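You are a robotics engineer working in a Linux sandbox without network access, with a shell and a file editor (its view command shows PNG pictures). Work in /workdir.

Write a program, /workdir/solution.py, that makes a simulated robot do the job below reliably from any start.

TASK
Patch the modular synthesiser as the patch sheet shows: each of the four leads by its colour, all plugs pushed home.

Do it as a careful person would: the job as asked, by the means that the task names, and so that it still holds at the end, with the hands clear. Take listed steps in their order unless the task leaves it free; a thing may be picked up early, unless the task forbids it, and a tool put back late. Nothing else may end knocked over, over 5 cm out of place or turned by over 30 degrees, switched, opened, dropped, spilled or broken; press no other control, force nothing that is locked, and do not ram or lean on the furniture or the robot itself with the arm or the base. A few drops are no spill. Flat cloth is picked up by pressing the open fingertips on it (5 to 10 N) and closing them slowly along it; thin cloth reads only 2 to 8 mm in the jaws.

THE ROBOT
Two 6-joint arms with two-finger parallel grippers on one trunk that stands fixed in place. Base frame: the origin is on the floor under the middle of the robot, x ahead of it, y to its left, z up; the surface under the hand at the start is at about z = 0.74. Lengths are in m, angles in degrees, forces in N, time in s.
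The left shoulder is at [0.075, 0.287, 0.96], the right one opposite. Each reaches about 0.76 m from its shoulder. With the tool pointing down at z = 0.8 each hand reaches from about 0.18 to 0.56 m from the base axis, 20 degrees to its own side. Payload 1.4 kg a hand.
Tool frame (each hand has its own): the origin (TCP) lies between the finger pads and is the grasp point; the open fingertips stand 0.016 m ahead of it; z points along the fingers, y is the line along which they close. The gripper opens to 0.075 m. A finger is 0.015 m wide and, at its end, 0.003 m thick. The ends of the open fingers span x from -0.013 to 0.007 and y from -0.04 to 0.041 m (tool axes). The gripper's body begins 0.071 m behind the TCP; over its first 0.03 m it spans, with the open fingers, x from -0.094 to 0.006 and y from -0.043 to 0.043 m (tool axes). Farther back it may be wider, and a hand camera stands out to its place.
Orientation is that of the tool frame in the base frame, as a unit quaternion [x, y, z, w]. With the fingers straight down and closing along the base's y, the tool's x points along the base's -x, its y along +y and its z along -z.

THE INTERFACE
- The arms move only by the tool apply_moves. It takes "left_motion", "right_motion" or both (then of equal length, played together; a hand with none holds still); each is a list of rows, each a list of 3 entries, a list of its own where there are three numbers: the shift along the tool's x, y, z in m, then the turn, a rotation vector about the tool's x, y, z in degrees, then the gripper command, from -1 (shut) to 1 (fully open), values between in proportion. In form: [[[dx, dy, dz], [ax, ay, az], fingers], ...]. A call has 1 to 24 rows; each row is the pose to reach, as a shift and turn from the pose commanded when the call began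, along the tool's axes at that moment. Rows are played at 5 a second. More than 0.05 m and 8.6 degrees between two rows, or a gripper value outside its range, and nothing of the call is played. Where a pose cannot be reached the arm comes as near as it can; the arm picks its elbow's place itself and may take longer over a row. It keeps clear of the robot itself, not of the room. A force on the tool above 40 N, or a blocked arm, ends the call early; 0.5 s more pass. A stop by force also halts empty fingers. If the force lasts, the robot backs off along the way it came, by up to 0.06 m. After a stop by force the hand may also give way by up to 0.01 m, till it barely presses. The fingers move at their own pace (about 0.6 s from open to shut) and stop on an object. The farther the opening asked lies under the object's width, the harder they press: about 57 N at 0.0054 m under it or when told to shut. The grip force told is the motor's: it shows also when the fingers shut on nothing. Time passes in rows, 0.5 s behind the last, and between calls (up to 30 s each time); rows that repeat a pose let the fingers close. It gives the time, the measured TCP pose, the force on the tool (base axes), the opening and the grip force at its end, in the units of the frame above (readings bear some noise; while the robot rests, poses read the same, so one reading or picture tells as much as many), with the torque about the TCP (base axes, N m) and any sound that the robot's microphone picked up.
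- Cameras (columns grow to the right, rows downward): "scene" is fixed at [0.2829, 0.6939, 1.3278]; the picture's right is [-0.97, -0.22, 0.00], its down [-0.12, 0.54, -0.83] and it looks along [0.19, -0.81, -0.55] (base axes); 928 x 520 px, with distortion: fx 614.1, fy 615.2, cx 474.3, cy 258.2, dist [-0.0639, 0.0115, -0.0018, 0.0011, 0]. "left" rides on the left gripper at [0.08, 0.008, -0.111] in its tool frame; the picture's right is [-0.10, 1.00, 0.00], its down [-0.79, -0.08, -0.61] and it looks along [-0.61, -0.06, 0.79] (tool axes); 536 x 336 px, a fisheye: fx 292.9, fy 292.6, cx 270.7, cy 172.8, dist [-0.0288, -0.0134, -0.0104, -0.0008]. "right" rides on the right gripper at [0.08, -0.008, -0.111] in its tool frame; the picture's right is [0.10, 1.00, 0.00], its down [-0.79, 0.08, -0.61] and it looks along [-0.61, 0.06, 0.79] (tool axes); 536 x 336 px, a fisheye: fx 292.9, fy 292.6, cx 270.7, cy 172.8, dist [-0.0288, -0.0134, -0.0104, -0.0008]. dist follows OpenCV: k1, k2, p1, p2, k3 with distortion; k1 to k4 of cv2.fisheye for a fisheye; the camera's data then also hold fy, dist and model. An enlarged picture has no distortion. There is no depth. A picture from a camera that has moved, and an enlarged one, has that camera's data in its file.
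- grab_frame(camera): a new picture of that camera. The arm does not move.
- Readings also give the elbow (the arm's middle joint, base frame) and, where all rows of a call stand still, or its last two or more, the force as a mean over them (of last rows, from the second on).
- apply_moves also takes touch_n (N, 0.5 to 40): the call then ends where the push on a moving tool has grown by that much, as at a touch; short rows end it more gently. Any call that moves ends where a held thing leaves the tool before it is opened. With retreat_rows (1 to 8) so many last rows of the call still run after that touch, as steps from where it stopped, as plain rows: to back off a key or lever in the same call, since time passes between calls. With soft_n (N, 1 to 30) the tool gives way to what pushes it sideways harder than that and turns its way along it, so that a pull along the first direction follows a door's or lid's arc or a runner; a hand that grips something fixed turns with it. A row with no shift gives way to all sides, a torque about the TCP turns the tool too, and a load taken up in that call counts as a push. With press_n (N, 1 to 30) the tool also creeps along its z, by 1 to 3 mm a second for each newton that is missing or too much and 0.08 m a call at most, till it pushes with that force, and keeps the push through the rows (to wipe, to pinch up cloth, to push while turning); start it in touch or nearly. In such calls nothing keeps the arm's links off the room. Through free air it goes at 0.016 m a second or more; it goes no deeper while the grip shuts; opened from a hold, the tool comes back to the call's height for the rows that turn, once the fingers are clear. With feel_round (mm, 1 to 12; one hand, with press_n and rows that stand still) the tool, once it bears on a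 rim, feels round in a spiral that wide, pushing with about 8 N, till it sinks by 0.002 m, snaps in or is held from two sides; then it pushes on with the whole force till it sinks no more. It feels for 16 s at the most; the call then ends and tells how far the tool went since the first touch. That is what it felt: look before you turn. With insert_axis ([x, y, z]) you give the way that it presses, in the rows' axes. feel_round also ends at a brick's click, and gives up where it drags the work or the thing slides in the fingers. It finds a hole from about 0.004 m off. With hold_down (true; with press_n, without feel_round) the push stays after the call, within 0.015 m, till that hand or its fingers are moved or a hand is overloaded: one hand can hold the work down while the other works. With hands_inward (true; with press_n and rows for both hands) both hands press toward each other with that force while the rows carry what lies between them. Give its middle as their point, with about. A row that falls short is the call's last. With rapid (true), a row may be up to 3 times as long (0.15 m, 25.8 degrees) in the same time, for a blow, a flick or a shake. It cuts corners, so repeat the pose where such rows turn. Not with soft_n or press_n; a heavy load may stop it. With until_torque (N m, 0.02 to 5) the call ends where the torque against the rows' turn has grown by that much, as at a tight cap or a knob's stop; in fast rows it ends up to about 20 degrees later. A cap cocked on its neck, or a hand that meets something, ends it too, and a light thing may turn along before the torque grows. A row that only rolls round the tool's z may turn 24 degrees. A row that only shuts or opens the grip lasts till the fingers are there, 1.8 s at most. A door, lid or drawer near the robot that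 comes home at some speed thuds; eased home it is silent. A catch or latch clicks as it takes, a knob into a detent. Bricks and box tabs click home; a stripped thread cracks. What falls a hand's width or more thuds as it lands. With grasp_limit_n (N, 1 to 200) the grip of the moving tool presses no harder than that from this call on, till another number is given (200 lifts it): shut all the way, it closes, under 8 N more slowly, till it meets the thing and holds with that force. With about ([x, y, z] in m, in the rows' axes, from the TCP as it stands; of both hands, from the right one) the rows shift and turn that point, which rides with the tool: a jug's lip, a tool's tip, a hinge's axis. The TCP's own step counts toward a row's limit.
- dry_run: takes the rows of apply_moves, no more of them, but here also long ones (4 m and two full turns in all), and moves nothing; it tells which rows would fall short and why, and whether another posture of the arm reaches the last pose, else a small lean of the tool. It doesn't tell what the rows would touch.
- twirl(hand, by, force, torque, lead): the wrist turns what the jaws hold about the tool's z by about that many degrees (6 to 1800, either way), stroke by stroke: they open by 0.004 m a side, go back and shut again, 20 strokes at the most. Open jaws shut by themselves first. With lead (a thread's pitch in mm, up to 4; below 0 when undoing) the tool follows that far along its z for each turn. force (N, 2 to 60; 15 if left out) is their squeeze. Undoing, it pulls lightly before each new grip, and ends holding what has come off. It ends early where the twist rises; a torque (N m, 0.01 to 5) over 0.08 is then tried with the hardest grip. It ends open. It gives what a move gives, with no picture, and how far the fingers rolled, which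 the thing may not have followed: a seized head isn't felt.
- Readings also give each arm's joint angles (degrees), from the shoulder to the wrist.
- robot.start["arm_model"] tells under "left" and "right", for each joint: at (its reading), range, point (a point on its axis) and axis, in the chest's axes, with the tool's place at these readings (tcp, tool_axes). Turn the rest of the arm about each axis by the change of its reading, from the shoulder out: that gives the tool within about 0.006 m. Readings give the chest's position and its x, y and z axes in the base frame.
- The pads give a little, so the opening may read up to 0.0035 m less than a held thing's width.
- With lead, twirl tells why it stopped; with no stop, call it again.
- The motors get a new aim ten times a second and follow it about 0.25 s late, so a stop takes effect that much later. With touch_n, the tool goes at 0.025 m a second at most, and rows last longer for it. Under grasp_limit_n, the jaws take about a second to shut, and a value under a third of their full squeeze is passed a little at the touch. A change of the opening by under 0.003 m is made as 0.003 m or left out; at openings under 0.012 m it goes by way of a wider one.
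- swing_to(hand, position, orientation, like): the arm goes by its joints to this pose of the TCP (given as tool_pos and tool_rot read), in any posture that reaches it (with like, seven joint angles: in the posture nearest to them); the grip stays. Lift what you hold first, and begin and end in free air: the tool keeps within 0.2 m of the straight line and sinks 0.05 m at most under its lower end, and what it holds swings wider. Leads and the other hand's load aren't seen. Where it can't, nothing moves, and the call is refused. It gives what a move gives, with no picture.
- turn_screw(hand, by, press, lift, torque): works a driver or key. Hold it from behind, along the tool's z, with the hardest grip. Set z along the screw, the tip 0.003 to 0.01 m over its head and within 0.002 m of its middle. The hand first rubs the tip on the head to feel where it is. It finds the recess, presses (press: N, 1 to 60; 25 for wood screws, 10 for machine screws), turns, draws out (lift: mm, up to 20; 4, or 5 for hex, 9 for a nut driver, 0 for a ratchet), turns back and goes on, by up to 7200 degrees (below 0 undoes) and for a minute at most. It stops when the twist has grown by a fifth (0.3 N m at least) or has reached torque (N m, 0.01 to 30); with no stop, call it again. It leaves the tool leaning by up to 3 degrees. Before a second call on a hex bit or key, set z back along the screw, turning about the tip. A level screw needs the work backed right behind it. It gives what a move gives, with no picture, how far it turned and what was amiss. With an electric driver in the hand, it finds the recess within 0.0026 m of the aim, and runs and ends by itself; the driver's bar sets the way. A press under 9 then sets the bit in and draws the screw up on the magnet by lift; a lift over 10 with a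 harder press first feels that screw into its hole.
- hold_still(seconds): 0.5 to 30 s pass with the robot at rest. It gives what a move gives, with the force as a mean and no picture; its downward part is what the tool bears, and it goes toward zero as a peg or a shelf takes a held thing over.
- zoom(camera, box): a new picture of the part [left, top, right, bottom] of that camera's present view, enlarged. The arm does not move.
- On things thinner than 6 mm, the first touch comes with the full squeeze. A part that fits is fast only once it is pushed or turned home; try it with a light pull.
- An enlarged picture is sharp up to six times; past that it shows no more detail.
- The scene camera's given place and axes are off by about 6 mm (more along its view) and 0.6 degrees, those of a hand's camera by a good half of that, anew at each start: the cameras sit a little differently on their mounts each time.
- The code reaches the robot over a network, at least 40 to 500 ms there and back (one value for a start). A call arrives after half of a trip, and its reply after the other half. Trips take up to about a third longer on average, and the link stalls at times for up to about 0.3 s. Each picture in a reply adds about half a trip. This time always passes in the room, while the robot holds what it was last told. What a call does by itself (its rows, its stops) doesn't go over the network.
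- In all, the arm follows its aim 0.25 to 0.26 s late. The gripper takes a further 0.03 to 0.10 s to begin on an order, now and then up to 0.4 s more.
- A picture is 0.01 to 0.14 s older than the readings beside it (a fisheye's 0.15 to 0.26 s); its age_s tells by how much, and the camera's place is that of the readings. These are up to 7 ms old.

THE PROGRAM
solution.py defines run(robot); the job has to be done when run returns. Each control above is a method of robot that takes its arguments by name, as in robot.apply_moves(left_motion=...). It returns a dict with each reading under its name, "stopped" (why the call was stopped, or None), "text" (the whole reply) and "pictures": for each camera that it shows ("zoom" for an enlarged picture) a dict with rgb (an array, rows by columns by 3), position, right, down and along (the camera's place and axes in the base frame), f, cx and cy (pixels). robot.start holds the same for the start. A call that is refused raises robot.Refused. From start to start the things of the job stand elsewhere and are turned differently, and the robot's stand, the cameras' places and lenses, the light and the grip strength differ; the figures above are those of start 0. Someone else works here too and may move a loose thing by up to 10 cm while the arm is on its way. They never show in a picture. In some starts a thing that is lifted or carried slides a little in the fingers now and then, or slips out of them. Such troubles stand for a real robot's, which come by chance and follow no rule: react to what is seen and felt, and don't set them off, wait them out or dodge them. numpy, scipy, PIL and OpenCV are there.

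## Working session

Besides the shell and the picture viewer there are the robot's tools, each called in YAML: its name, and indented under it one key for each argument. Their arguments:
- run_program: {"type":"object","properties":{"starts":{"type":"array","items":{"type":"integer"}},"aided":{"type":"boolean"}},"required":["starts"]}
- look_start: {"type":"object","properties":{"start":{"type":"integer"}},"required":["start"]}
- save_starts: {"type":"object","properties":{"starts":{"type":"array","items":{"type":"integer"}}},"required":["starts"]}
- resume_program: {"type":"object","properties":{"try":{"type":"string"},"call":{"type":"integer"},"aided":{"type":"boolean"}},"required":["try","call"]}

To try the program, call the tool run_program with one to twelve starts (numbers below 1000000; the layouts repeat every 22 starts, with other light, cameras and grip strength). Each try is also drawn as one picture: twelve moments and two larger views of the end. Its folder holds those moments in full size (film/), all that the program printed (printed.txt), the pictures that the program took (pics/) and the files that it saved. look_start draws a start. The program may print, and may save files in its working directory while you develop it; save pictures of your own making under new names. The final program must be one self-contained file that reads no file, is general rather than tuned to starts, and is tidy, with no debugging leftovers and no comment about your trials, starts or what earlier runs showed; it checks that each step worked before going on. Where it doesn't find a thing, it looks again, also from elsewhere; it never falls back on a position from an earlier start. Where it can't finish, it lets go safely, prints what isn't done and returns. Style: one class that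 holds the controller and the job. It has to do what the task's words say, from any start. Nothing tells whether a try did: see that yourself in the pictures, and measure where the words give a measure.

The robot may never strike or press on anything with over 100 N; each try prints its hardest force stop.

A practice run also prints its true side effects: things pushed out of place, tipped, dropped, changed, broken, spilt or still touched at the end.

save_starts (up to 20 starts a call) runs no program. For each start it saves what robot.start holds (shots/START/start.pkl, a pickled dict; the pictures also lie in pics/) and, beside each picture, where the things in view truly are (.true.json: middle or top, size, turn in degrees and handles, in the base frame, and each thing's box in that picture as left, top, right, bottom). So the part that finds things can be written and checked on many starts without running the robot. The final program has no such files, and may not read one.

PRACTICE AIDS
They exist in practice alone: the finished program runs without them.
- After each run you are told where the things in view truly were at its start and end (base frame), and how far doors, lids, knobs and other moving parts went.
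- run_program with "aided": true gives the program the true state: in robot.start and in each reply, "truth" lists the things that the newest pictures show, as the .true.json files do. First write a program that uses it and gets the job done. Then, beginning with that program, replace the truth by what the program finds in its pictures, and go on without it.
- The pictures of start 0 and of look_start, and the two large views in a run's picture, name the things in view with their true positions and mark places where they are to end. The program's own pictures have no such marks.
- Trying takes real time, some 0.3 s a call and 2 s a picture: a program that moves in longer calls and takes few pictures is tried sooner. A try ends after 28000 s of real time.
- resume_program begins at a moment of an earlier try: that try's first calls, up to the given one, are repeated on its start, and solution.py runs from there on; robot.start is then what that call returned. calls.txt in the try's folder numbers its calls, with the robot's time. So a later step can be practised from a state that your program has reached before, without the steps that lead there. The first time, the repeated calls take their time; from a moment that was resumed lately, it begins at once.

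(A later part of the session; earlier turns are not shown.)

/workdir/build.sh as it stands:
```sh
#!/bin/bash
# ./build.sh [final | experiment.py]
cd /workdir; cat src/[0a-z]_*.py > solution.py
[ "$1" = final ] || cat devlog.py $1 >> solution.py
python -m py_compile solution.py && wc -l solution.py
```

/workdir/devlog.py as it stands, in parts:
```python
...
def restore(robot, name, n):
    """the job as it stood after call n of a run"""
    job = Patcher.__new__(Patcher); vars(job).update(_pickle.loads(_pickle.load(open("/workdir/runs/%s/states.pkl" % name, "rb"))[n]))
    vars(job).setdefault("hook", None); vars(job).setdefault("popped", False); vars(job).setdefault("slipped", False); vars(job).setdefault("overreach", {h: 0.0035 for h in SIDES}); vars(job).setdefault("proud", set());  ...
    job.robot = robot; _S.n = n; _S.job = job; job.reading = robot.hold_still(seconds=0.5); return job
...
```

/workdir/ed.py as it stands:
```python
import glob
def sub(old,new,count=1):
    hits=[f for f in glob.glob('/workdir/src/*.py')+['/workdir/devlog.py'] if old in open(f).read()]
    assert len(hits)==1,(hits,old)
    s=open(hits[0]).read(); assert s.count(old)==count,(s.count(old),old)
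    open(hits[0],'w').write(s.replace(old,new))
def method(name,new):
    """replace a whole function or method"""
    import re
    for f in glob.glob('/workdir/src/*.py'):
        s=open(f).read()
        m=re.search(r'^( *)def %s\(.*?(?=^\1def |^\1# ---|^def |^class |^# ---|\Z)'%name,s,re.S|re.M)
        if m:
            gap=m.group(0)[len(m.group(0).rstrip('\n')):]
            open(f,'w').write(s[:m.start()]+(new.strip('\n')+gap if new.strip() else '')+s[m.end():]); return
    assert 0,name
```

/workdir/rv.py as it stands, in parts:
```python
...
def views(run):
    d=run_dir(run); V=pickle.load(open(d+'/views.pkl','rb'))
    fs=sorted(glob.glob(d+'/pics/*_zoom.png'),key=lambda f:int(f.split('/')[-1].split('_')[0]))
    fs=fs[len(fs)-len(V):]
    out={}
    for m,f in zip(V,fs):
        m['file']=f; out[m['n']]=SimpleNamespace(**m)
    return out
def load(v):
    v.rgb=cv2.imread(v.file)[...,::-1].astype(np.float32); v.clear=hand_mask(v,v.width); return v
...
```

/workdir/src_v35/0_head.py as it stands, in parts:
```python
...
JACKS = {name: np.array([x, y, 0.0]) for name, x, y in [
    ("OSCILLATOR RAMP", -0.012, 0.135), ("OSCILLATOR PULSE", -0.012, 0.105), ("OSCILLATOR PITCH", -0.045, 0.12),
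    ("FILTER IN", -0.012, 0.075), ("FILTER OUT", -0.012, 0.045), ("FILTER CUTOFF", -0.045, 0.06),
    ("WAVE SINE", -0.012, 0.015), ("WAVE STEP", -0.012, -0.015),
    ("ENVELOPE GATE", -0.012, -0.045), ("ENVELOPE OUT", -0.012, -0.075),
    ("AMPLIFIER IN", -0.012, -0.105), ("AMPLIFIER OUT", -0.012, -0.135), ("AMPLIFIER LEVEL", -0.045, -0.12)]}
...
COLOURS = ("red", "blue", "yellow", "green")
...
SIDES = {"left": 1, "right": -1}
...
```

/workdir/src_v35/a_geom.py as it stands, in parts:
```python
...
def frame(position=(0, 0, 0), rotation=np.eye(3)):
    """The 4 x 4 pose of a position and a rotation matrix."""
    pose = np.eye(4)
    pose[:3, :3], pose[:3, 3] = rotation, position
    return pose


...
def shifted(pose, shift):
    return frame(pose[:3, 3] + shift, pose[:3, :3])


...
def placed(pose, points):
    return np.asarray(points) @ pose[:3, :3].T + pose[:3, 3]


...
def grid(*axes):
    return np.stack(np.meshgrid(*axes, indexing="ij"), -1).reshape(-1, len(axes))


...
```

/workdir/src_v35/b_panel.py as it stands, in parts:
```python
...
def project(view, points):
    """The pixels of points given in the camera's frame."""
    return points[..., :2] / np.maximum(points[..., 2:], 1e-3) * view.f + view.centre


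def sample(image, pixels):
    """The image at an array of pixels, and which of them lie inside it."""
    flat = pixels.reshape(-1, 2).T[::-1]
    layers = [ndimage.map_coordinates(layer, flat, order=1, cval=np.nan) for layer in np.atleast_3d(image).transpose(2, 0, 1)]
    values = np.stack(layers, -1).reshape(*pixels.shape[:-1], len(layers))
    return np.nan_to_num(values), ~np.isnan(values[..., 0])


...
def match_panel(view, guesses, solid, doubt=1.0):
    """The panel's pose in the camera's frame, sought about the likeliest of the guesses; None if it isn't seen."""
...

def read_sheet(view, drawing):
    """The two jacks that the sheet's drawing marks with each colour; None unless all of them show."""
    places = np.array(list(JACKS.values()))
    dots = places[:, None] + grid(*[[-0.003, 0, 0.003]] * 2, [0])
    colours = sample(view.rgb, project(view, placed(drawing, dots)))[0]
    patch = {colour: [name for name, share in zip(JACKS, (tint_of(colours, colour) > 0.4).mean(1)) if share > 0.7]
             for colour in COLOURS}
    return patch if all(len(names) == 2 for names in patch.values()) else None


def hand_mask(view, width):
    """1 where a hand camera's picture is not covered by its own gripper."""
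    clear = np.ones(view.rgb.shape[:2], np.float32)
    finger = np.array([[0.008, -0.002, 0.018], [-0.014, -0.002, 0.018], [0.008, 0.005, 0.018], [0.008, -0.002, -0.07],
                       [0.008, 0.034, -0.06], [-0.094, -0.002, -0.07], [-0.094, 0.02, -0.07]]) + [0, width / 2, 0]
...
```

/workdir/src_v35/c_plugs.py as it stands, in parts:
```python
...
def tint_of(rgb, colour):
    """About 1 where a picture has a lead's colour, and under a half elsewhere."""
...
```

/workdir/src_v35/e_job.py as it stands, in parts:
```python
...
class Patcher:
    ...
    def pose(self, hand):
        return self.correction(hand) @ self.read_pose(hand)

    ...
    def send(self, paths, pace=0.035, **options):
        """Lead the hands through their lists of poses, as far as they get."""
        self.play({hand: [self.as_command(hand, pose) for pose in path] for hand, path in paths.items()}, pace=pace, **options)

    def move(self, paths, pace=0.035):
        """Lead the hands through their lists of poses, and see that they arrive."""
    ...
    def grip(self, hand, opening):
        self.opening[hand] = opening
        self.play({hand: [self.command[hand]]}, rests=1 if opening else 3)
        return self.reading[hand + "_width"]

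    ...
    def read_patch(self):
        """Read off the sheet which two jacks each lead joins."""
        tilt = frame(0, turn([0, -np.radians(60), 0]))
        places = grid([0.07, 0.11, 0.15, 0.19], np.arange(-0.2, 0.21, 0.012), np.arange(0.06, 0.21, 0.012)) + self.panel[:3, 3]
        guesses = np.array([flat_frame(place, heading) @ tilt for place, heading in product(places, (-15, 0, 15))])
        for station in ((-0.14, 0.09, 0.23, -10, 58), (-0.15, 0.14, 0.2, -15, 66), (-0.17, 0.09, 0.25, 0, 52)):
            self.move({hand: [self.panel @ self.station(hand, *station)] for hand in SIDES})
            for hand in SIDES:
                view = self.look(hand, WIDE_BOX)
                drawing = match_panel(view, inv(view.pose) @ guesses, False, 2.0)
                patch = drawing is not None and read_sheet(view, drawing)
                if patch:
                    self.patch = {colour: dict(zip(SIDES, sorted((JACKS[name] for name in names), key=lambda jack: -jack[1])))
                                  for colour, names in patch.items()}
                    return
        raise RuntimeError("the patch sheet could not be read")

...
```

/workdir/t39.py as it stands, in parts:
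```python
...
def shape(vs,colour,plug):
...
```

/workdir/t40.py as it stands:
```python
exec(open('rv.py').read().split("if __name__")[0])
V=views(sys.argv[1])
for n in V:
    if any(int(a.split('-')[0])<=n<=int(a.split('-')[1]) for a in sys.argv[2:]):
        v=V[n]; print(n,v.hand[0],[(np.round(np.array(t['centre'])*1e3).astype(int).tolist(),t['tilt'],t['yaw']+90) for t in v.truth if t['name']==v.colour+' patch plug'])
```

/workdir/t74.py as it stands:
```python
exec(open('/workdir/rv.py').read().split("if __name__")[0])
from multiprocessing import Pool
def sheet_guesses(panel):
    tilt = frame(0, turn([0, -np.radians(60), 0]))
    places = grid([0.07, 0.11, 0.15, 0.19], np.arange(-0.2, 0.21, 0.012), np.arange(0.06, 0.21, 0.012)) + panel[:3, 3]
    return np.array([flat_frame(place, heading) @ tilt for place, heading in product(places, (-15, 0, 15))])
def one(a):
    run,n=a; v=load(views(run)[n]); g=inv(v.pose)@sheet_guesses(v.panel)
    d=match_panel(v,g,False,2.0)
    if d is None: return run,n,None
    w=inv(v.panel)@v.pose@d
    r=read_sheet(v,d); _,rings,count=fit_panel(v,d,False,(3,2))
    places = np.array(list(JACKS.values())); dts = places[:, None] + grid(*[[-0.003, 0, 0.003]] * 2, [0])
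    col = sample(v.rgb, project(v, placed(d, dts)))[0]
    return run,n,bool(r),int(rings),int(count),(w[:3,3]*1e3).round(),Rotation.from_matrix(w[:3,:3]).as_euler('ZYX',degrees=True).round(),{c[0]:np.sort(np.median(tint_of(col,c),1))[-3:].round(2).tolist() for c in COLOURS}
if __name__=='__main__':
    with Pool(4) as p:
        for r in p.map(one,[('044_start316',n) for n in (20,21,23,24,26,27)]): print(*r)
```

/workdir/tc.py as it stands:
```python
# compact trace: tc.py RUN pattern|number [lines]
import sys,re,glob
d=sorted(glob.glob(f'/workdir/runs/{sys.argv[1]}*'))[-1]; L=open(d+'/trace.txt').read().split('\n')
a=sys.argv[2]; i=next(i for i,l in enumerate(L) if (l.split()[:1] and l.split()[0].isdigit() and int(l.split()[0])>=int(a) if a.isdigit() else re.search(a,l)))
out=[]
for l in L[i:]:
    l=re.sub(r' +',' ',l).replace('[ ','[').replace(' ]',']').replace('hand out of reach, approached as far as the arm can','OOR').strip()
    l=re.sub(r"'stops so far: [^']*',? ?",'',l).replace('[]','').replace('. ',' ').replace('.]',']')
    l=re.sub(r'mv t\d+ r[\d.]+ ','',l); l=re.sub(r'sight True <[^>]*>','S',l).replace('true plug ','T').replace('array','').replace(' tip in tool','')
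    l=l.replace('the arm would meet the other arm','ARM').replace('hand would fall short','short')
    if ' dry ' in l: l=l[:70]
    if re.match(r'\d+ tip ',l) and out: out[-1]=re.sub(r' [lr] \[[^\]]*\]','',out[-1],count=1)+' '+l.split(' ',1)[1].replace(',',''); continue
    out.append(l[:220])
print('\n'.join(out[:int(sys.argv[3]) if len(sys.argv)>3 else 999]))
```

View /workdir/view/m.png

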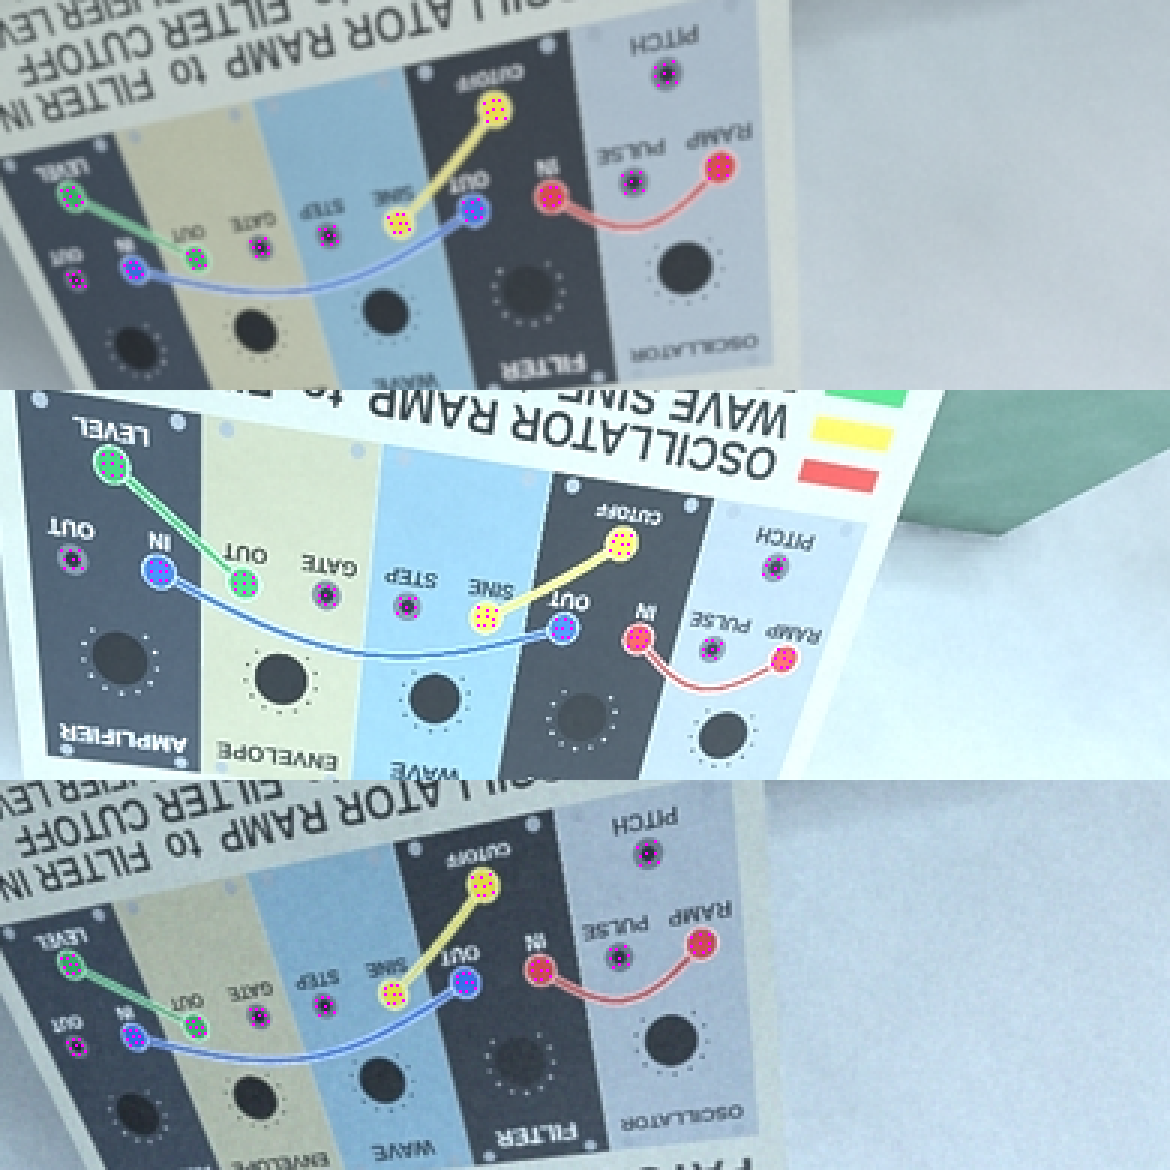

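```bash
cd /workdir && cat > /tmp/p.py <<'E'
from ed import *
method("read_sheet", '''
def read_sheet(view, drawing):
    """The two jacks that the sheet's drawing marks with each colour; None unless all of them stand out."""
    places = np.array(list(JACKS.values()))
    colours = sample(view.rgb, project(view, placed(drawing, places[:, None] + grid(*[[-0.002, 0, 0.002]] * 2, [0]))))[0]
    patch = {}
    for colour in COLOURS:
        tints = np.median(tint_of(colours, colour), 1)
        third, second, first = np.argsort(tints)[-3:]
        if tints[second] < max(tints[third], 0) + 0.25:
            return None
        patch[colour] = places[[first, second]]
    return patch
''')
sub('''                    self.patch = {colour: dict(zip(SIDES, sorted((JACKS[name] for name in names), key=lambda jack: -jack[1])))
                                  for colour, names in patch.items()}
''','''                    self.patch = {colour: dict(zip(SIDES, jacks[np.argsort(-jacks[:, 1])])) for colour, jacks in patch.items()}
''')
E
PYTHONPATH=. python /tmp/p.py; grep -n "JACKS" src/*.py | cut -c1-140; head -5 tv.py; cat > t76.py <<'E'
exec(open('/workdir/t74.py').read().split("if __name__=='__main__':\n    with")[0])
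import re
def two(a):
    run,n=a; v=load(views(run)[n])
    d=match_panel(v,inv(v.pose)@sheet_guesses(v.panel),False,2.0)
    if d is None: return run,n,None,None,None
    r=read_sheet(v,d); places = np.array(list(JACKS.values()))
    col = sample(v.rgb, project(v, placed(d, places[:, None] + grid(*[[-0.002, 0, 0.002]] * 2, [0]))))[0]
    t=np.array([np.sort(np.median(tint_of(col,c),1))[-3:-1] for c in COLOURS])
    return run,n,r and tuple(tuple(sorted(r[c][:,1])) for c in COLOURS),t[:,1],t[:,0]
jobs=[]
for d in sorted(glob.glob('/workdir/runs/0[234]*')):
    try: T=open(d+'/trace.txt').read()
    except: continue
    m=re.search(r'(\d+) +> read_patch',T)
    if not m: continue
    e=re.search(r'(\d+) +(> patch_lead|! read_patch)',T)
    if not e: continue
    try: jobs+=[(d.split('/')[-1],n) for n in views(d.split('/')[-1]) if int(m.group(1))<n<=int(e.group(1))]
    except Exception: pass
with Pool(2) as p: R=p.map(two,jobs)
from collections import Counter
print(len(R),len({r[0].split('_')[1] for r in R}),Counter(r[2] for r in R)); ok=[r for r in R if r[3] is not None]
print('second min',np.min([r[3] for r in ok],0),'third max',np.max([r[4] for r in ok],0)); print([r[:2] for r in R if not r[2]])
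E
time python t76.py
```

```text
src/0_head.py:27:JACKS = {name: np.array([x, y, 0.0]) for name, x, y in [
src/b_panel.py:113:    discs = [(place, RING_RADIUS, RING_COLOUR, 20) for place in JACKS.values()]
src/b_panel.py:177:        ring = np.arange(len(points)) >= len(points) - 20 * len(JACKS) - 64
src/b_panel.py:182:    rings = seen[-20 * len(JACKS) - 64:-64].reshape(-1, 20).sum(1)
src/b_panel.py:208:    places = np.array(list(JACKS.values()))
import pickle,glob,time,sys
exec(''.join(open(f).read() for f in sorted(glob.glob('/workdir/src/[0a-e]*.py'))))
np.set_printoptions(suppress=True,linewidth=200,precision=3)
def mkview(pic,state=None,hand=None):
    v=SimpleNamespace(rgb=pic['rgb'].astype(np.float32),f=pic['f'],centre=np.array([pic['cx'],pic['cy']]))
93 62 Counter({((np.float64(0.075), np.float64(0.135)), (np.float64(-0.105), np.float64(0.045)), (np.float64(0.015), np.float64(0.06)), (np.float64(-0.12), np.float64(-0.075))): 93})
second min [0.652 0.659 0.66  0.872] third max [ 0.138  0.254 -0.354 -0.155]
[]
real	0m20.279s
user	0m35.332s
sys	0m2.663s
```

```bash
cd /workdir && python tc.py 044_start317 516 16 | cut -c1-190; python t40.py 044_start317 500-510 | head -2 | cut -c1-200;  python rv.py 044_start317 3 440 497 512 516 528-534
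```

```text
516 5 [-26.9 48.9 0.8] F[-1.5 0.7 10.2] w9.6 g52 tip [-13.8 46.4 -14.4] (([533. -41. 810]) 2)
517 3 [-27.1 48.3 1] F[-1.9 0.2 14.5] w9.6 g51 ['heard: snap'] tip [-15.1 47.3 -18.3] (([533. -41. 808]) 2)
518 9 [-27.6 48.6 1.3] F[-2.2 0.7 15.7] w9.6 g51 tip [-15.4 47 -19] (([533. -41. 808]) 1)
519 6 [-27.4 49.8 1.2] F[0.9 -0.3 -1.5] w9.6 g51 tip [-11.2 44.6 -12.6] (([533. -41. 808]) 1)
520 2 [-27.3 49.8 1.3] F[-0.1 0.4 -0.3] w9.6 g51 tip [-11.3 44.4 -12.8] (([533. -41. 808]) 1)
520 < push_home True
520 > release left [-12 45 0]
520 > let_go left
521 2 l [526 -40.7 821.5] [-27.3 49.8 1.3] F[-0.2 0.7 0.9] w17.6 g0
522 5 l [490 -17.7 843.6] [-27.6 48 1.7] F[0.4 -0.5 -0.8] w17.6 g0
523 2 l [487.8 -20.4 846.8] [-27.2 48.6 1.8] F[0.9 -0.1 -2.3] w17.6 g0
524 3 l [460.8 -8.1 855.3] [-26.8 42.8 1.8] F[3.2 -1 -7] w49.9 g1
525 3 l [460.8 -8.2 857.6] [-26.9 42.7 1.9] F[3.3 0.7 -10.4] w49.9 g1
525 ! let_go RuntimeError('the left hand did not get where it was sent')
525 ! release RuntimeError('the left hand did not get where it was sent')
525 ! plug_in RuntimeError('the left hand did not get where it was sent')
500 l [([532, -41, 837], 2, -75.0), ([449, -180, 856], 1, 89.0)]
501 l [([532, -41, 837], 2, -75.0), ([449, -180, 856], 1, 89.0)]
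[530, 533, 534]
```

View /workdir/view/m.png

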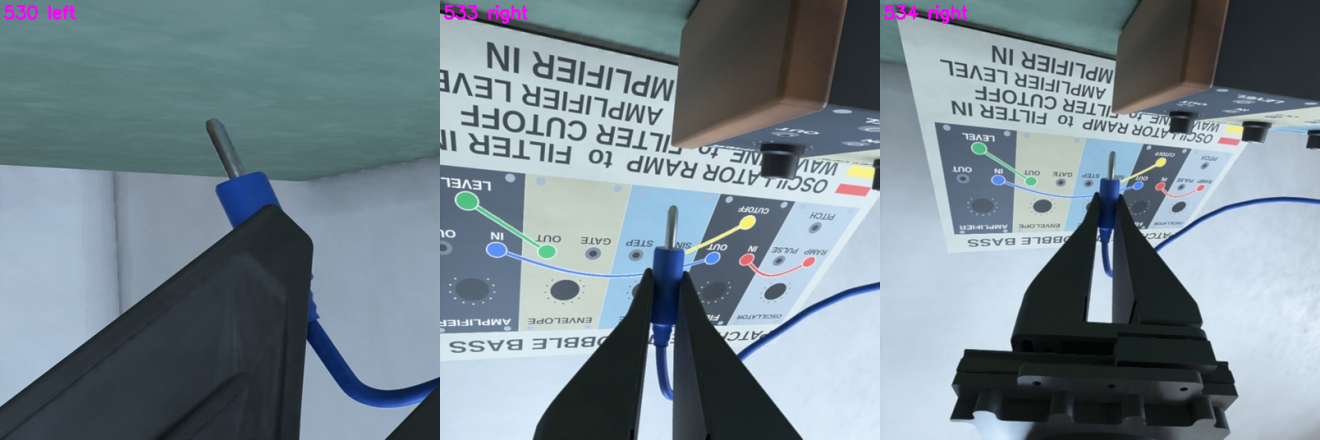

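```bash
cd /workdir && python tc.py 044_start317 525 8 | cut -c1-170; cat > t77.py <<'E'
import glob,re,numpy as np
n=0
for d in sorted(glob.glob('runs/03[2-9]*')+glob.glob('runs/04*')):
    try: L=open(d+'/trace.txt').read().split('\n')
    except: continue
    on=0; out=[]
    for l in L:
        if '> let_go' in l: on=1; n+=1; k=0
        elif on and re.search(r'> (take_lead|seat|lay_down|take_standing|patch_lead|back_off)',l): on=0
        if on and ' mv ' in l:
            k+=1
            F=[np.linalg.norm(np.array(f.split(),float)) for f in re.findall(r'F\[([^\]]*)\]',l)]
            if k>1 and max(F)>3.6: out.append('%s:%d:%.0f'%(l.split()[0],k,max(F)))
    if out: print(d[5:],*out,end=' | ')
print(n)
E
python t77.py; python rv.py 044_start317 3 440 498 500 503 505 509 513 515; ls runs/044_start317/film; grep -E "^(520|526) " runs/044_start317/calls.txt
```

```text
525 3 l [460.8 -8.2 857.6] [-26.9 42.7 1.9] F[3.3 0.7 -10.4] w49.9 g1
525 ! let_go RuntimeError('the left hand did not get where it was sent')
525 ! release RuntimeError('the left hand did not get where it was sent')
525 ! plug_in RuntimeError('the left hand did not get where it was sent')
525 > back_off
526 23 l [332.8 387.4 967.7] [-1.3 9.2 -5] F[-0.4 -0.4 -0.6] w49.6 g0 ['heard: pop']
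527 2 r [438.1 -181.9 875.7] [7.3 68.5 9.5] F[-0.4 0.3 0.3] w9.0 g51
527 > take_lead 3
032_start129 543:5:4 | 032_start136 451:2:4 | 032_start139 779:3:4 | 035_start230 125:3:4 | 037_start238 151:2:4 | 037_start239 517:3:4 | 041_start247 482:2:4 | 041_start252 161:3:4 401:4:4 | 043_start306 114:3:4 | 044_start310 739:2:4 | 044_start317 524:4:8 525:5:11 | 044_start319 835:3:4 | 407
[498, 500, 503, 505, 509, 513, 515]
00_0s.png
01_53s.png
02_103s.png
03_202s.png
04_312s.png
05_483s.png
06_667s.png
07_824s.png
08_1021s.png
09_1394s.png
10_1717s.png
11_2036s.png
520 825.3 s apply_moves
526 839.4 s apply_moves
```

View /workdir/view/m.png

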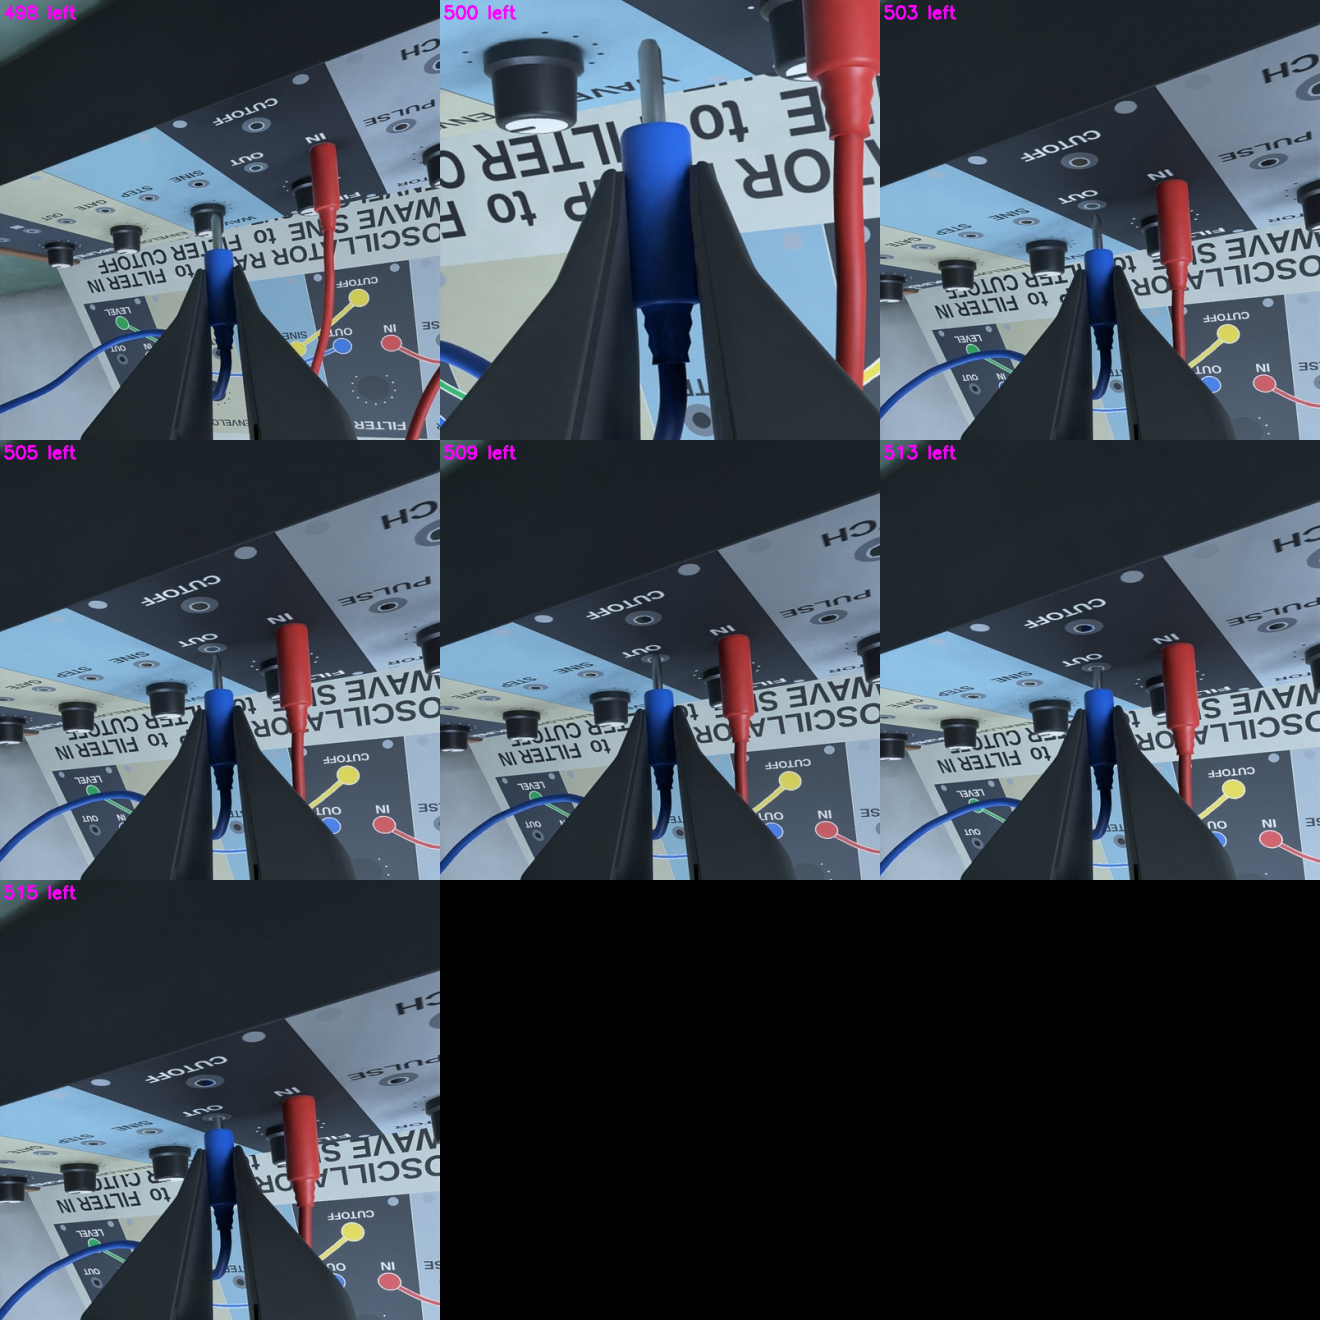

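```bash
cd /workdir && python -c "
import cv2
a=cv2.imread('runs/044_start317/film/07_824s.png'); print(a.shape); h,w=a.shape[:2]
cv2.imwrite('view/m.png',cv2.resize(a,(1000,1000*h//w),interpolation=cv2.INTER_CUBIC))"
```

```text
(400, 640, 3)
```

View /workdir/view/m.png

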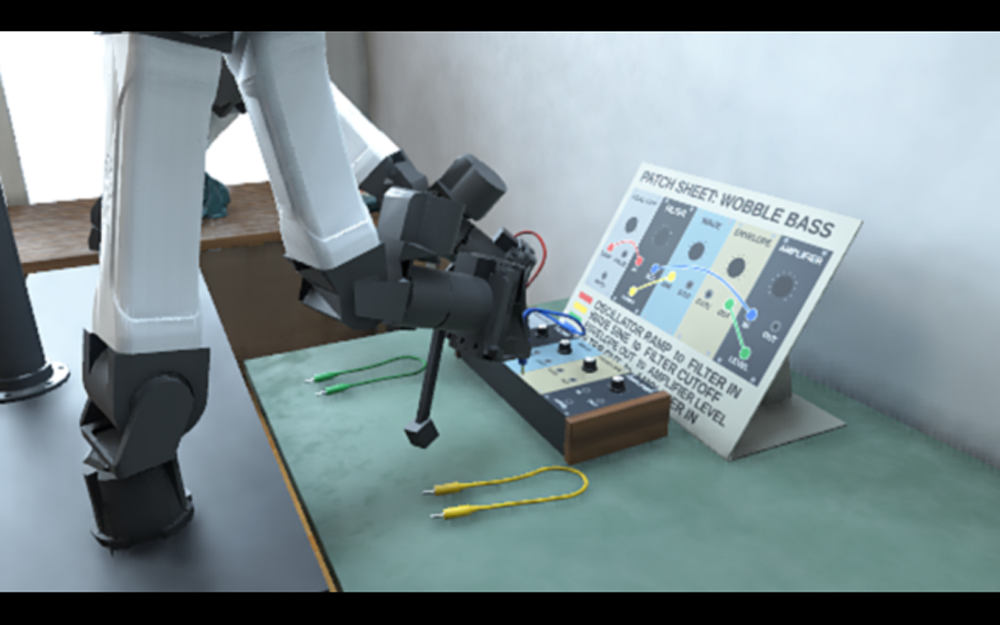

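```bash
cd /workdir && cat > x10.py <<'E'

def experiment(robot):
    j = restore(robot, "044_start317", 523); h = "left"; j.held.pop(h, None)
    def shot():
        m = robot.zoom(camera="scene", box=[330, 100, 730, 400])
        print(np.round(j.reading[h + "_force"], 1), np.round(j.pose(h)[:3, 3] * 1e3), [t["centre"] for t in m["truth"] if t["name"] in ("modular synthesiser", "wave knob")][:1])
    shot(); low = j.pose(h)
    j.opening[h] = 0.05
    j.send({h: [shifted(low, [-0.01, 0, 0.04])]}); shot()
    j.opening[h] = 0.018
    j.send({h: [shifted(low, [0, 0, -0.01])]}, 0.015); shot()
    j.send({h: [shifted(low, [-0.03, 0, -0.03])]}, 0.015); shot()
    j.send({h: [shifted(low, [-0.06, 0, -0.03])]}, 0.015); shot()
    j.send({h: [shifted(low, [-0.06, 0, 0.02])]}, 0.015); shot()
E
./build.sh x10.py
```

```text
1880 solution.py
```

resume_program:
  try: "044_start317"
  call: 523
  aided: true

```text
start 317: the program ran to its end; ended at 845 s after 12 calls; force stops 0; side effects: ms blue lead b is still touched; picture: runs/045_start317/film.png
truly, at the start (base frame, m): red synthesiser lead middle [0.436, -0.03, 0.743]; red patch plug middle [0.344, -0.049, 0.745], turned -65.0 degrees; red patch plug middle [0.362, -0.088, 0.745], turned -65.0 degrees; yellow synthesiser lead middle [0.418, -0.26, 0.743]; yellow patch plug middle [0.332, -0.22, 0.745], turned -101.0 degrees; yellow patch plug middle [0.323, -0.264, 0.745], turned -101.0 degrees; green synthesiser lead middle [0.377, 0.083, 0.743]; green patch plug middle [0.283, 0.096, 0.745], turned -84.0 degrees; green patch plug middle [0.288, 0.053, 0.745], turned -84.0 degrees; blue synthesiser lead middle [0.472, -0.159, 0.743]; blue patch plug middle [0.382, -0.132, 0.745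], turned -93.0 degrees; blue patch plug middle [0.379, -0.176, 0.745], turned -93.0 degrees; amplifier knob middle [0.563, -0.208, 0.805], turned to -0.0 degrees (shut -135.0, open 135.0); envelope knob middle [0.564, -0.148, 0.805], turned to -0.0 degrees (shut -135.0, open 135.0); wave knob middle [0.566, -0.088, 0.805], turned to -0.0 degrees (shut -135.0, open 135.0); modular synthesiser middle [0.544, -0.087, 0.77], turned -92.0 degrees
truly, at the end (base frame, m): red synthesiser lead middle [0.536, 0.009, 0.898]; red patch plug middle [0.536, 0.048, 0.808], turned 25.0 degrees; red patch plug middle [0.534, -0.012, 0.808], turned -123.0 degrees; yellow synthesiser lead middle [0.417, -0.261, 0.743]; yellow patch plug middle [0.33, -0.224, 0.745], turned -102.0 degrees; yellow patch plug middle [0.323, -0.264, 0.745], turned -101.0 degrees; green synthesiser lead middle [0.377, 0.083, 0.743]; green patch plug middle [0.283, 0.096, 0.745], turned -84.0 degrees; green patch plug middle [0.288, 0.053, 0.745], turned -84.0 degrees; blue synthesiser lead middle [0.522, -0.135, 0.87]; blue patch plug middle [0.533, -0.042, 0.808], turned -166.0 degrees; blue patch plug middle [0.449, -0.18, 0.856], turned -2.0 degrees; amplifier knob middle [0.563, -0.208, 0.805], turned to 0.0 degrees (shut -135.0, open 135.0); envelope knob middle [0.564, -0.148, 0.805], turned to 0.0 degrees (shut -135.0, open 135.0); filter knob middle [0.568, -0.028, 0.805], turned to 0.0 degrees (shut -135.0, open 135.0); oscillator knob middle [0.569, 0.032, 0.805], turned to 0.0 degrees (shut -135.0, open 135.0)
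truly, parts that move: amplifier knob turns from -135 (shut) to 135 (open) degrees: -0 at the start, -0 to -0 on the way, 0 at the end; envelope knob turns from -135 (shut) to 135 (open) degrees: -0 at the start, -0 to -0 on the way, 0 at the end; wave knob turns from -135 (shut) to 135 (open) degrees: -0 at the start, -0 to -0 on the way, 0 at the end; oscillator knob turns from -135 (shut) to 135 (open) degrees: -0 at the start, -0 to -0 on the way, 0 at the end; filter knob turns from -135 (shut) to 135 (open) degrees: -0 at the start, -0 to -0 on the way, 0 at the end
[ 1.1  0.3 -2.3] [484. -19. 845.] [[0.566, -0.088, 0.805]]
[ 1.6  0.3 -7.5] [456.  -7. 852.] []
[-0.6  0.4  0.3] [483. -23. 843.] [[0.566, -0.088, 0.805]]
[ 0.8 -0.4 -0.9] [457. -23. 821.] [[0.544, -0.087, 0.77]]
[ 1.7 -0.1  0.3] [427. -24. 821.] [[0.544, -0.087, 0.77]]
[ 0.2 -0.6 -1.2] [425. -23. 871.] []
calls 535 real 1292
```

```bash
cd /workdir && cat > /tmp/p.py <<'E'
from ed import *
method("let_go", '''
    def let_go(self, hand):
        """Open the fingers and draw them off a plug in the panel. If a lead's loop catches on the hand, duck out from under it."""
        self.held.pop(hand, None)
        self.grip(hand, 0.018)
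        back = self.pose(hand) @ frame([0, 0, -0.05])
        self.send({hand: [back]}, 0.015)
        self.opening[hand] = 0.05
        above = shifted(back, [-0.01, 0, 0.04])
        self.send({hand: [above]})
        if norm(self.pose(hand)[:3, 3] - above[:3, 3]) > 0.022:
            ducking = ([0, 0, -0.01], [-0.03, 0, -0.03], [-0.06, 0, -0.03], [-0.06, 0, 0.03])
            self.move({hand: [shifted(back, step) for step in ducking]}, 0.015)
''')
E
PYTHONPATH=. python /tmp/p.py; python tc.py 044_start311 530 22 | cut -c1-200; python - <<'E'
# how far the two moves of let_go end from their goals, as they were
import glob,re,numpy as np
out=[]
for d in sorted(glob.glob('runs/04[134]*')):
    L=open(d+'/trace.txt').read().split('\n')
    for i,l in enumerate(L):
        if '> let_go' in l:
            P=[]
            for m in L[i+1:i+7]:
                if ' mv ' not in m: break
                p=re.search(r' [lr] \[([^\]]*)\] \[([^\]]*)\]',m); P.append(np.array((p.group(1)+' '+p.group(2)).split(),float))
            if len(P)>=3:
                y,p=np.radians(P[0][3:5]); back=P[0][:3]-50*np.array([np.sin(p)*np.cos(y),np.sin(p)*np.sin(y),-np.cos(p)])
                out.append((len(P),np.linalg.norm(P[1][:3]-back),np.linalg.norm(P[-1][:3]-back-[-10,0,40])))
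out=np.array(out); print(len(out),np.bincount(out[:,0].astype(int)),np.percentile(out[:,1:],[50,90,99,100],axis=0).round(1).T)
E
```

```text
530 3 r [445.3 18 1021.2] [1.7 45.5 10.2] F[-1.7 -0.3 0.5] w8.7 g56
531 3 r [428.6 19.2 1025.2] [1.9 38.8 8] F[-3.7 -2.9 -1.3] w8.7 g55
532 3 r [411.2 17.2 1026.4] [1.5 32.8 5.9] F[-0.9 -2.3 -2.1] w8.7 g55
533 3 r [395.5 18.4 1029.4] [1.4 26.8 4.2] F[-0.6 -0.4 -0.3] w8.7 g55
534 3 r [377.3 18.9 1033.5] [0.8 20.6 1.9] F[-1 -1.2 -0.4] w8.7 g55
534 < draw True
534 > catch left
535 13 r [330.1 49.1 1127.5] [-18 -13.7 70.6] F[0.4 0 -0.2] w8.7 g55
535 > locate_hanging left
537 16 l [378.5 122.9 911.7] [-81.1 57.1 -3.2] F[0.5 0.4 -0.4] w74.9 g0
538 hanging <[406.9 49.6 827.6] h-178> lean [-23.3 -0.9] err [2.8 -28.6 -9.3] true tilt 32
540 5 l [340.7 150.9 889.6] [-55.1 55.6 -3.2] F[0.5 -0.2 -1.1] w74.9 g0
541 hanging <[415.2 51.8 829] h164> lean [-14 4] err [12.7 -25.5 -7.3] true tilt 32
543 5 l [306.6 134.6 893.6] [-31.9 53.8 -0.5] F[1 0.6 -0.4] w74.9 g0
544 hanging <[408.7 64.5 834.6] h135> lean [-21.3 21] err [5 -9.8 -2.9] true tilt 32
544 < locate_hanging [[_,<[406.9 49.6 827.6] h-178>],[_,<[415.2 51.8 829] h164>],[_,<[408.7 64.5 834.6] h135>]]
545 > close_in left [[_,<[406.9 49.6 827.6] h-178>],[_,<[415.2 51.8 829] h164>],[_,<[408.7 64.5 834.6] h135>]] [-90000 27000]
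546 13 l [387.9 156 821.9] [-152.9 72.1 75.8] F[-0.4 -0.6 0] w50.2 g0 stopped in row 11 (left hand): the force on the tool passed its limit at 54 N (the readings are from after the stop); the commande
546 < close_in False
547 2 l [387.8 156.1 821.9] [-153.2 72 76] F[-0.3 0.3 0.3] w39.9 g0 
548 11 l [334.9 246.6 898.8] [-56.4 51.1 -3.8] F[-0.8 -0.1 -0.2] w39.9 g0 
549 9 r [377.1 74.6 1128.8] [-67.5 -15.2 70.3] F[-1.2 -1.3 -0.5] w8.7 g55 
176 [  0   0   0 174   1   1] [[ 5.1  9.3 14.5 18.4]
 [ 6.7 12.2 17.4 44.6]]
```

```bash
cd /workdir && ls && cat build.sh && wc -l src/*.py && awk 'length>132{print FILENAME": "FNR}' src/*.py && grep -n "def " src/d_arms.py src/e_job.py
```

```text
__pycache__
bench.py
bench2.py
bench3.py
build.sh
cal.pkl
dev.py
devlog.py
devlog_table.py
e1.py
e2.py
e3.py
ed.py
kin.py
last.py
lay.py
mont.py
ms.py
pics
rect.py
runs
rv.py
shots
sm.py
solution.py
src
src_table
src_v31
src_v32
src_v33
src_v34
src_v35
start0
t1.py
t10.py
t11.py
t12.py
t13.py
t14.py
t15.py
t16.py
t17.py
t18.py
t19.py
t2.py
t20.py
t21.py
t22.py
t23.py
t24.py
t25.py
t26.py
t27.py
t28.py
t29.py
t3.py
t30.py
t31.py
t32.py
t33.py
t34.py
t35.py
t36.py
t37.py
t38.py
t39.py
t4.py
t40.py
t41.py
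t42.py
t43.py
t44.py
t45.py
t46.py
t47.py
t48.py
t49.py
t5.py
t50.py
t51.py
t52.py
t53.py
t54.py
t55.py
t6.py
t7.py
t70.py
t71.py
t72.py
t73.py
t74.py
t75.py
t76.py
t77.py
t8.py
t8b.py
t9.py
tc.py
tr.sh
tt.sh
tv.py
view
x1.py
x10.py
x2.py
x3.py
x4.py
x5.py
x6.py
x7.py
x8.py
x9.py
#!/bin/bash
# ./build.sh [final | experiment.py]
cd /workdir; cat src/[0a-z]_*.py > solution.py
[ "$1" = final ] || cat devlog.py $1 >> solution.py
python -m py_compile solution.py && wc -l solution.py
   73 src/0_head.py
   60 src/a_geom.py
  228 src/b_panel.py
  293 src/c_plugs.py
  193 src/d_arms.py
  915 src/e_job.py
 1762 total
src/d_arms.py:5:def tool_pose(position, yaw, pitch, roll=0):
src/d_arms.py:10:def tool_numbers(pose):
src/d_arms.py:15:def way_between(first, last, count):
src/d_arms.py:21:def rows_between(first, last, pace):
src/d_arms.py:26:def in_rows(starts, paths, pace):
src/d_arms.py:36:def arm_chain(model, chest):
src/d_arms.py:45:def forward(arm, angles):
src/d_arms.py:57:def solve(arm, goal):
src/d_arms.py:70:def joint_change(arm, angles, change):
src/d_arms.py:75:def within_limits(arm, angles):
src/d_arms.py:79:def eased(arm, pose):
src/d_arms.py:89:def hand_points(arm, angles):
src/d_arms.py:101:def gap_between(points, others):
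src/d_arms.py:107:def pinch_pose(plug, yaw, pitch, along):
src/d_arms.py:114:def ground_of(plug):
src/d_arms.py:119:def grounded(plug, view):
src/d_arms.py:125:def fingertip_height(tool):
src/d_arms.py:129:def centred(plug):
src/d_arms.py:135:def catching_pose(plug, yaw, lean):
src/d_arms.py:144:def standing(place=(0, 0, 0)):
src/d_arms.py:149:def ideal_hold():
src/d_arms.py:154:def backed(tool, distance):
src/d_arms.py:159:def clearance(tool, points):
src/d_arms.py:165:def grips_plug(width):
src/d_arms.py:169:def grip_of(held):
src/d_arms.py:175:def sits_right(held, at_a_pinch=False):
src/d_arms.py:182:def far_end(plug):
src/d_arms.py:188:def side_of(y):
src/d_arms.py:192:def raised(pose, height):
src/e_job.py:12:    def __init__(self, robot):
src/e_job.py:37:    def read_pose(self, hand):
src/e_job.py:40:    def angles(self, hand):
src/e_job.py:43:    def correction(self, hand):
src/e_job.py:46:    def pose(self, hand):
src/e_job.py:49:    def as_command(self, hand, pose, force=(0, 0, 0)):
src/e_job.py:56:    def reaches(self, hand, pose):
src/e_job.py:69:    def rows(self, hand, commands):
src/e_job.py:74:    def allows(self, paths):
src/e_job.py:84:    def play(self, commands, rests=1, pace=0.035, **options):
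src/e_job.py:105:    def send(self, paths, pace=0.035, **options):
src/e_job.py:109:    def move(self, paths, pace=0.035):
src/e_job.py:121:    def part_arms(self):
src/e_job.py:128:    def adjust(self, hand, goal):
src/e_job.py:133:    def bear(self, hand, goals, force, **options):
src/e_job.py:137:    def touch_down(self, hand, pose):
src/e_job.py:145:    def grip(self, hand, opening):
src/e_job.py:150:    def station(self, hand, x, y, z, yaw, pitch):
src/e_job.py:154:    def park(self, hand, *away_from):
src/e_job.py:161:    def free_hands(self):
src/e_job.py:166:    def look(self, hand, box):
src/e_job.py:174:    def track_panel(self, view):
src/e_job.py:187:    def find_panel(self):
src/e_job.py:201:    def calibrate_cameras(self):
src/e_job.py:215:    def calibrate_arms(self):
src/e_job.py:232:    def explain(self, sightings):
src/e_job.py:236:        def unpack(values):
src/e_job.py:243:        def misses(values):
src/e_job.py:255:    def read_patch(self):
src/e_job.py:271:    def survey(self):
src/e_job.py:287:    def inspect(self, hand, doubt):
src/e_job.py:298:    def first_grasp(self, hand, grasps):
src/e_job.py:306:    def plugging_grasp(self, hand, plug):
src/e_job.py:312:    def carrying_grasp(self, hand, plug):
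src/e_job.py:317:    def best_grasp(self, hand, plug):
src/e_job.py:321:    def pick(self, hand, plug, grasp_of):
src/e_job.py:351:    def shut_on(self, hand, plug):
src/e_job.py:360:    def pick_up(self, attempt):
src/e_job.py:382:    def draw(self, hand, path):
src/e_job.py:393:    def pull_on(self, hand):
src/e_job.py:399:    def pinch_case(self, hand):
src/e_job.py:414:    def leave_case(self, hand):
src/e_job.py:418:    def unhook(self, hand):
src/e_job.py:439:    def hoist(self, hand):
src/e_job.py:457:    def hanging_pose(self, hand, heading):
src/e_job.py:471:    def sight_hanging(self, hand, plug, box, reach):
src/e_job.py:475:    def locate_hanging(self, hand):
src/e_job.py:491:    def way_in(self, hand, sightings, least_gap):
src/e_job.py:504:    def close_in(self, hand, sightings, way):
src/e_job.py:509:        def short_of(plug, distance):
src/e_job.py:532:    def withdraw(self, hand):
src/e_job.py:538:    def catch(self, hand):
src/e_job.py:551:    def side_by_side(self, middle, z):
src/e_job.py:556:    def take_end(self, hand):
src/e_job.py:570:    def take_lead(self, attempt):
src/e_job.py:581:    def upright(self, hand, place, height):
src/e_job.py:592:    def tip(self, hand):
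src/e_job.py:596:    def sight_panel(self, hand, box):
src/e_job.py:605:    def follow_panel(self, hand):
src/e_job.py:615:    def gauge(self):
src/e_job.py:627:    def measure_lean(self, hand, at_a_pinch):
src/e_job.py:638:    def within_easy_reach(self, hand):
src/e_job.py:644:    def approach(self, hand, jack):
src/e_job.py:657:    def aim(self, hand, jack):
src/e_job.py:669:    def find_hole(self, hand, jack, shift):
src/e_job.py:686:    def leaning(self, hand, mouth, depth, pitch, roll=0):
src/e_job.py:692:    def ease_in(self, hand):
src/e_job.py:701:    def draw_out(self, hand):
src/e_job.py:710:    def seat(self, hand, jack):
src/e_job.py:725:    def pressing(self, hand, pose, force):
src/e_job.py:735:    def push_home(self, hand, pitch):
src/e_job.py:754:    def let_go(self, hand):
src/e_job.py:767:    def gap_under(self, hand, jack):
src/e_job.py:776:    def take_standing(self, hand, jack, gap):
src/e_job.py:788:    def release(self, hand, jack):
src/e_job.py:802:    def unplug(self, hand):
src/e_job.py:821:    def plug_in(self):
src/e_job.py:834:    def back_off(self):
src/e_job.py:846:    def lay_down(self):
src/e_job.py:862:    def loose_ends(self, colour):
src/e_job.py:865:    def patch_lead(self, colour):
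src/e_job.py:880:    def check_plugs(self):
src/e_job.py:888:    def report(self):
src/e_job.py:895:    def run(self):
src/e_job.py:914:def run(robot):
```

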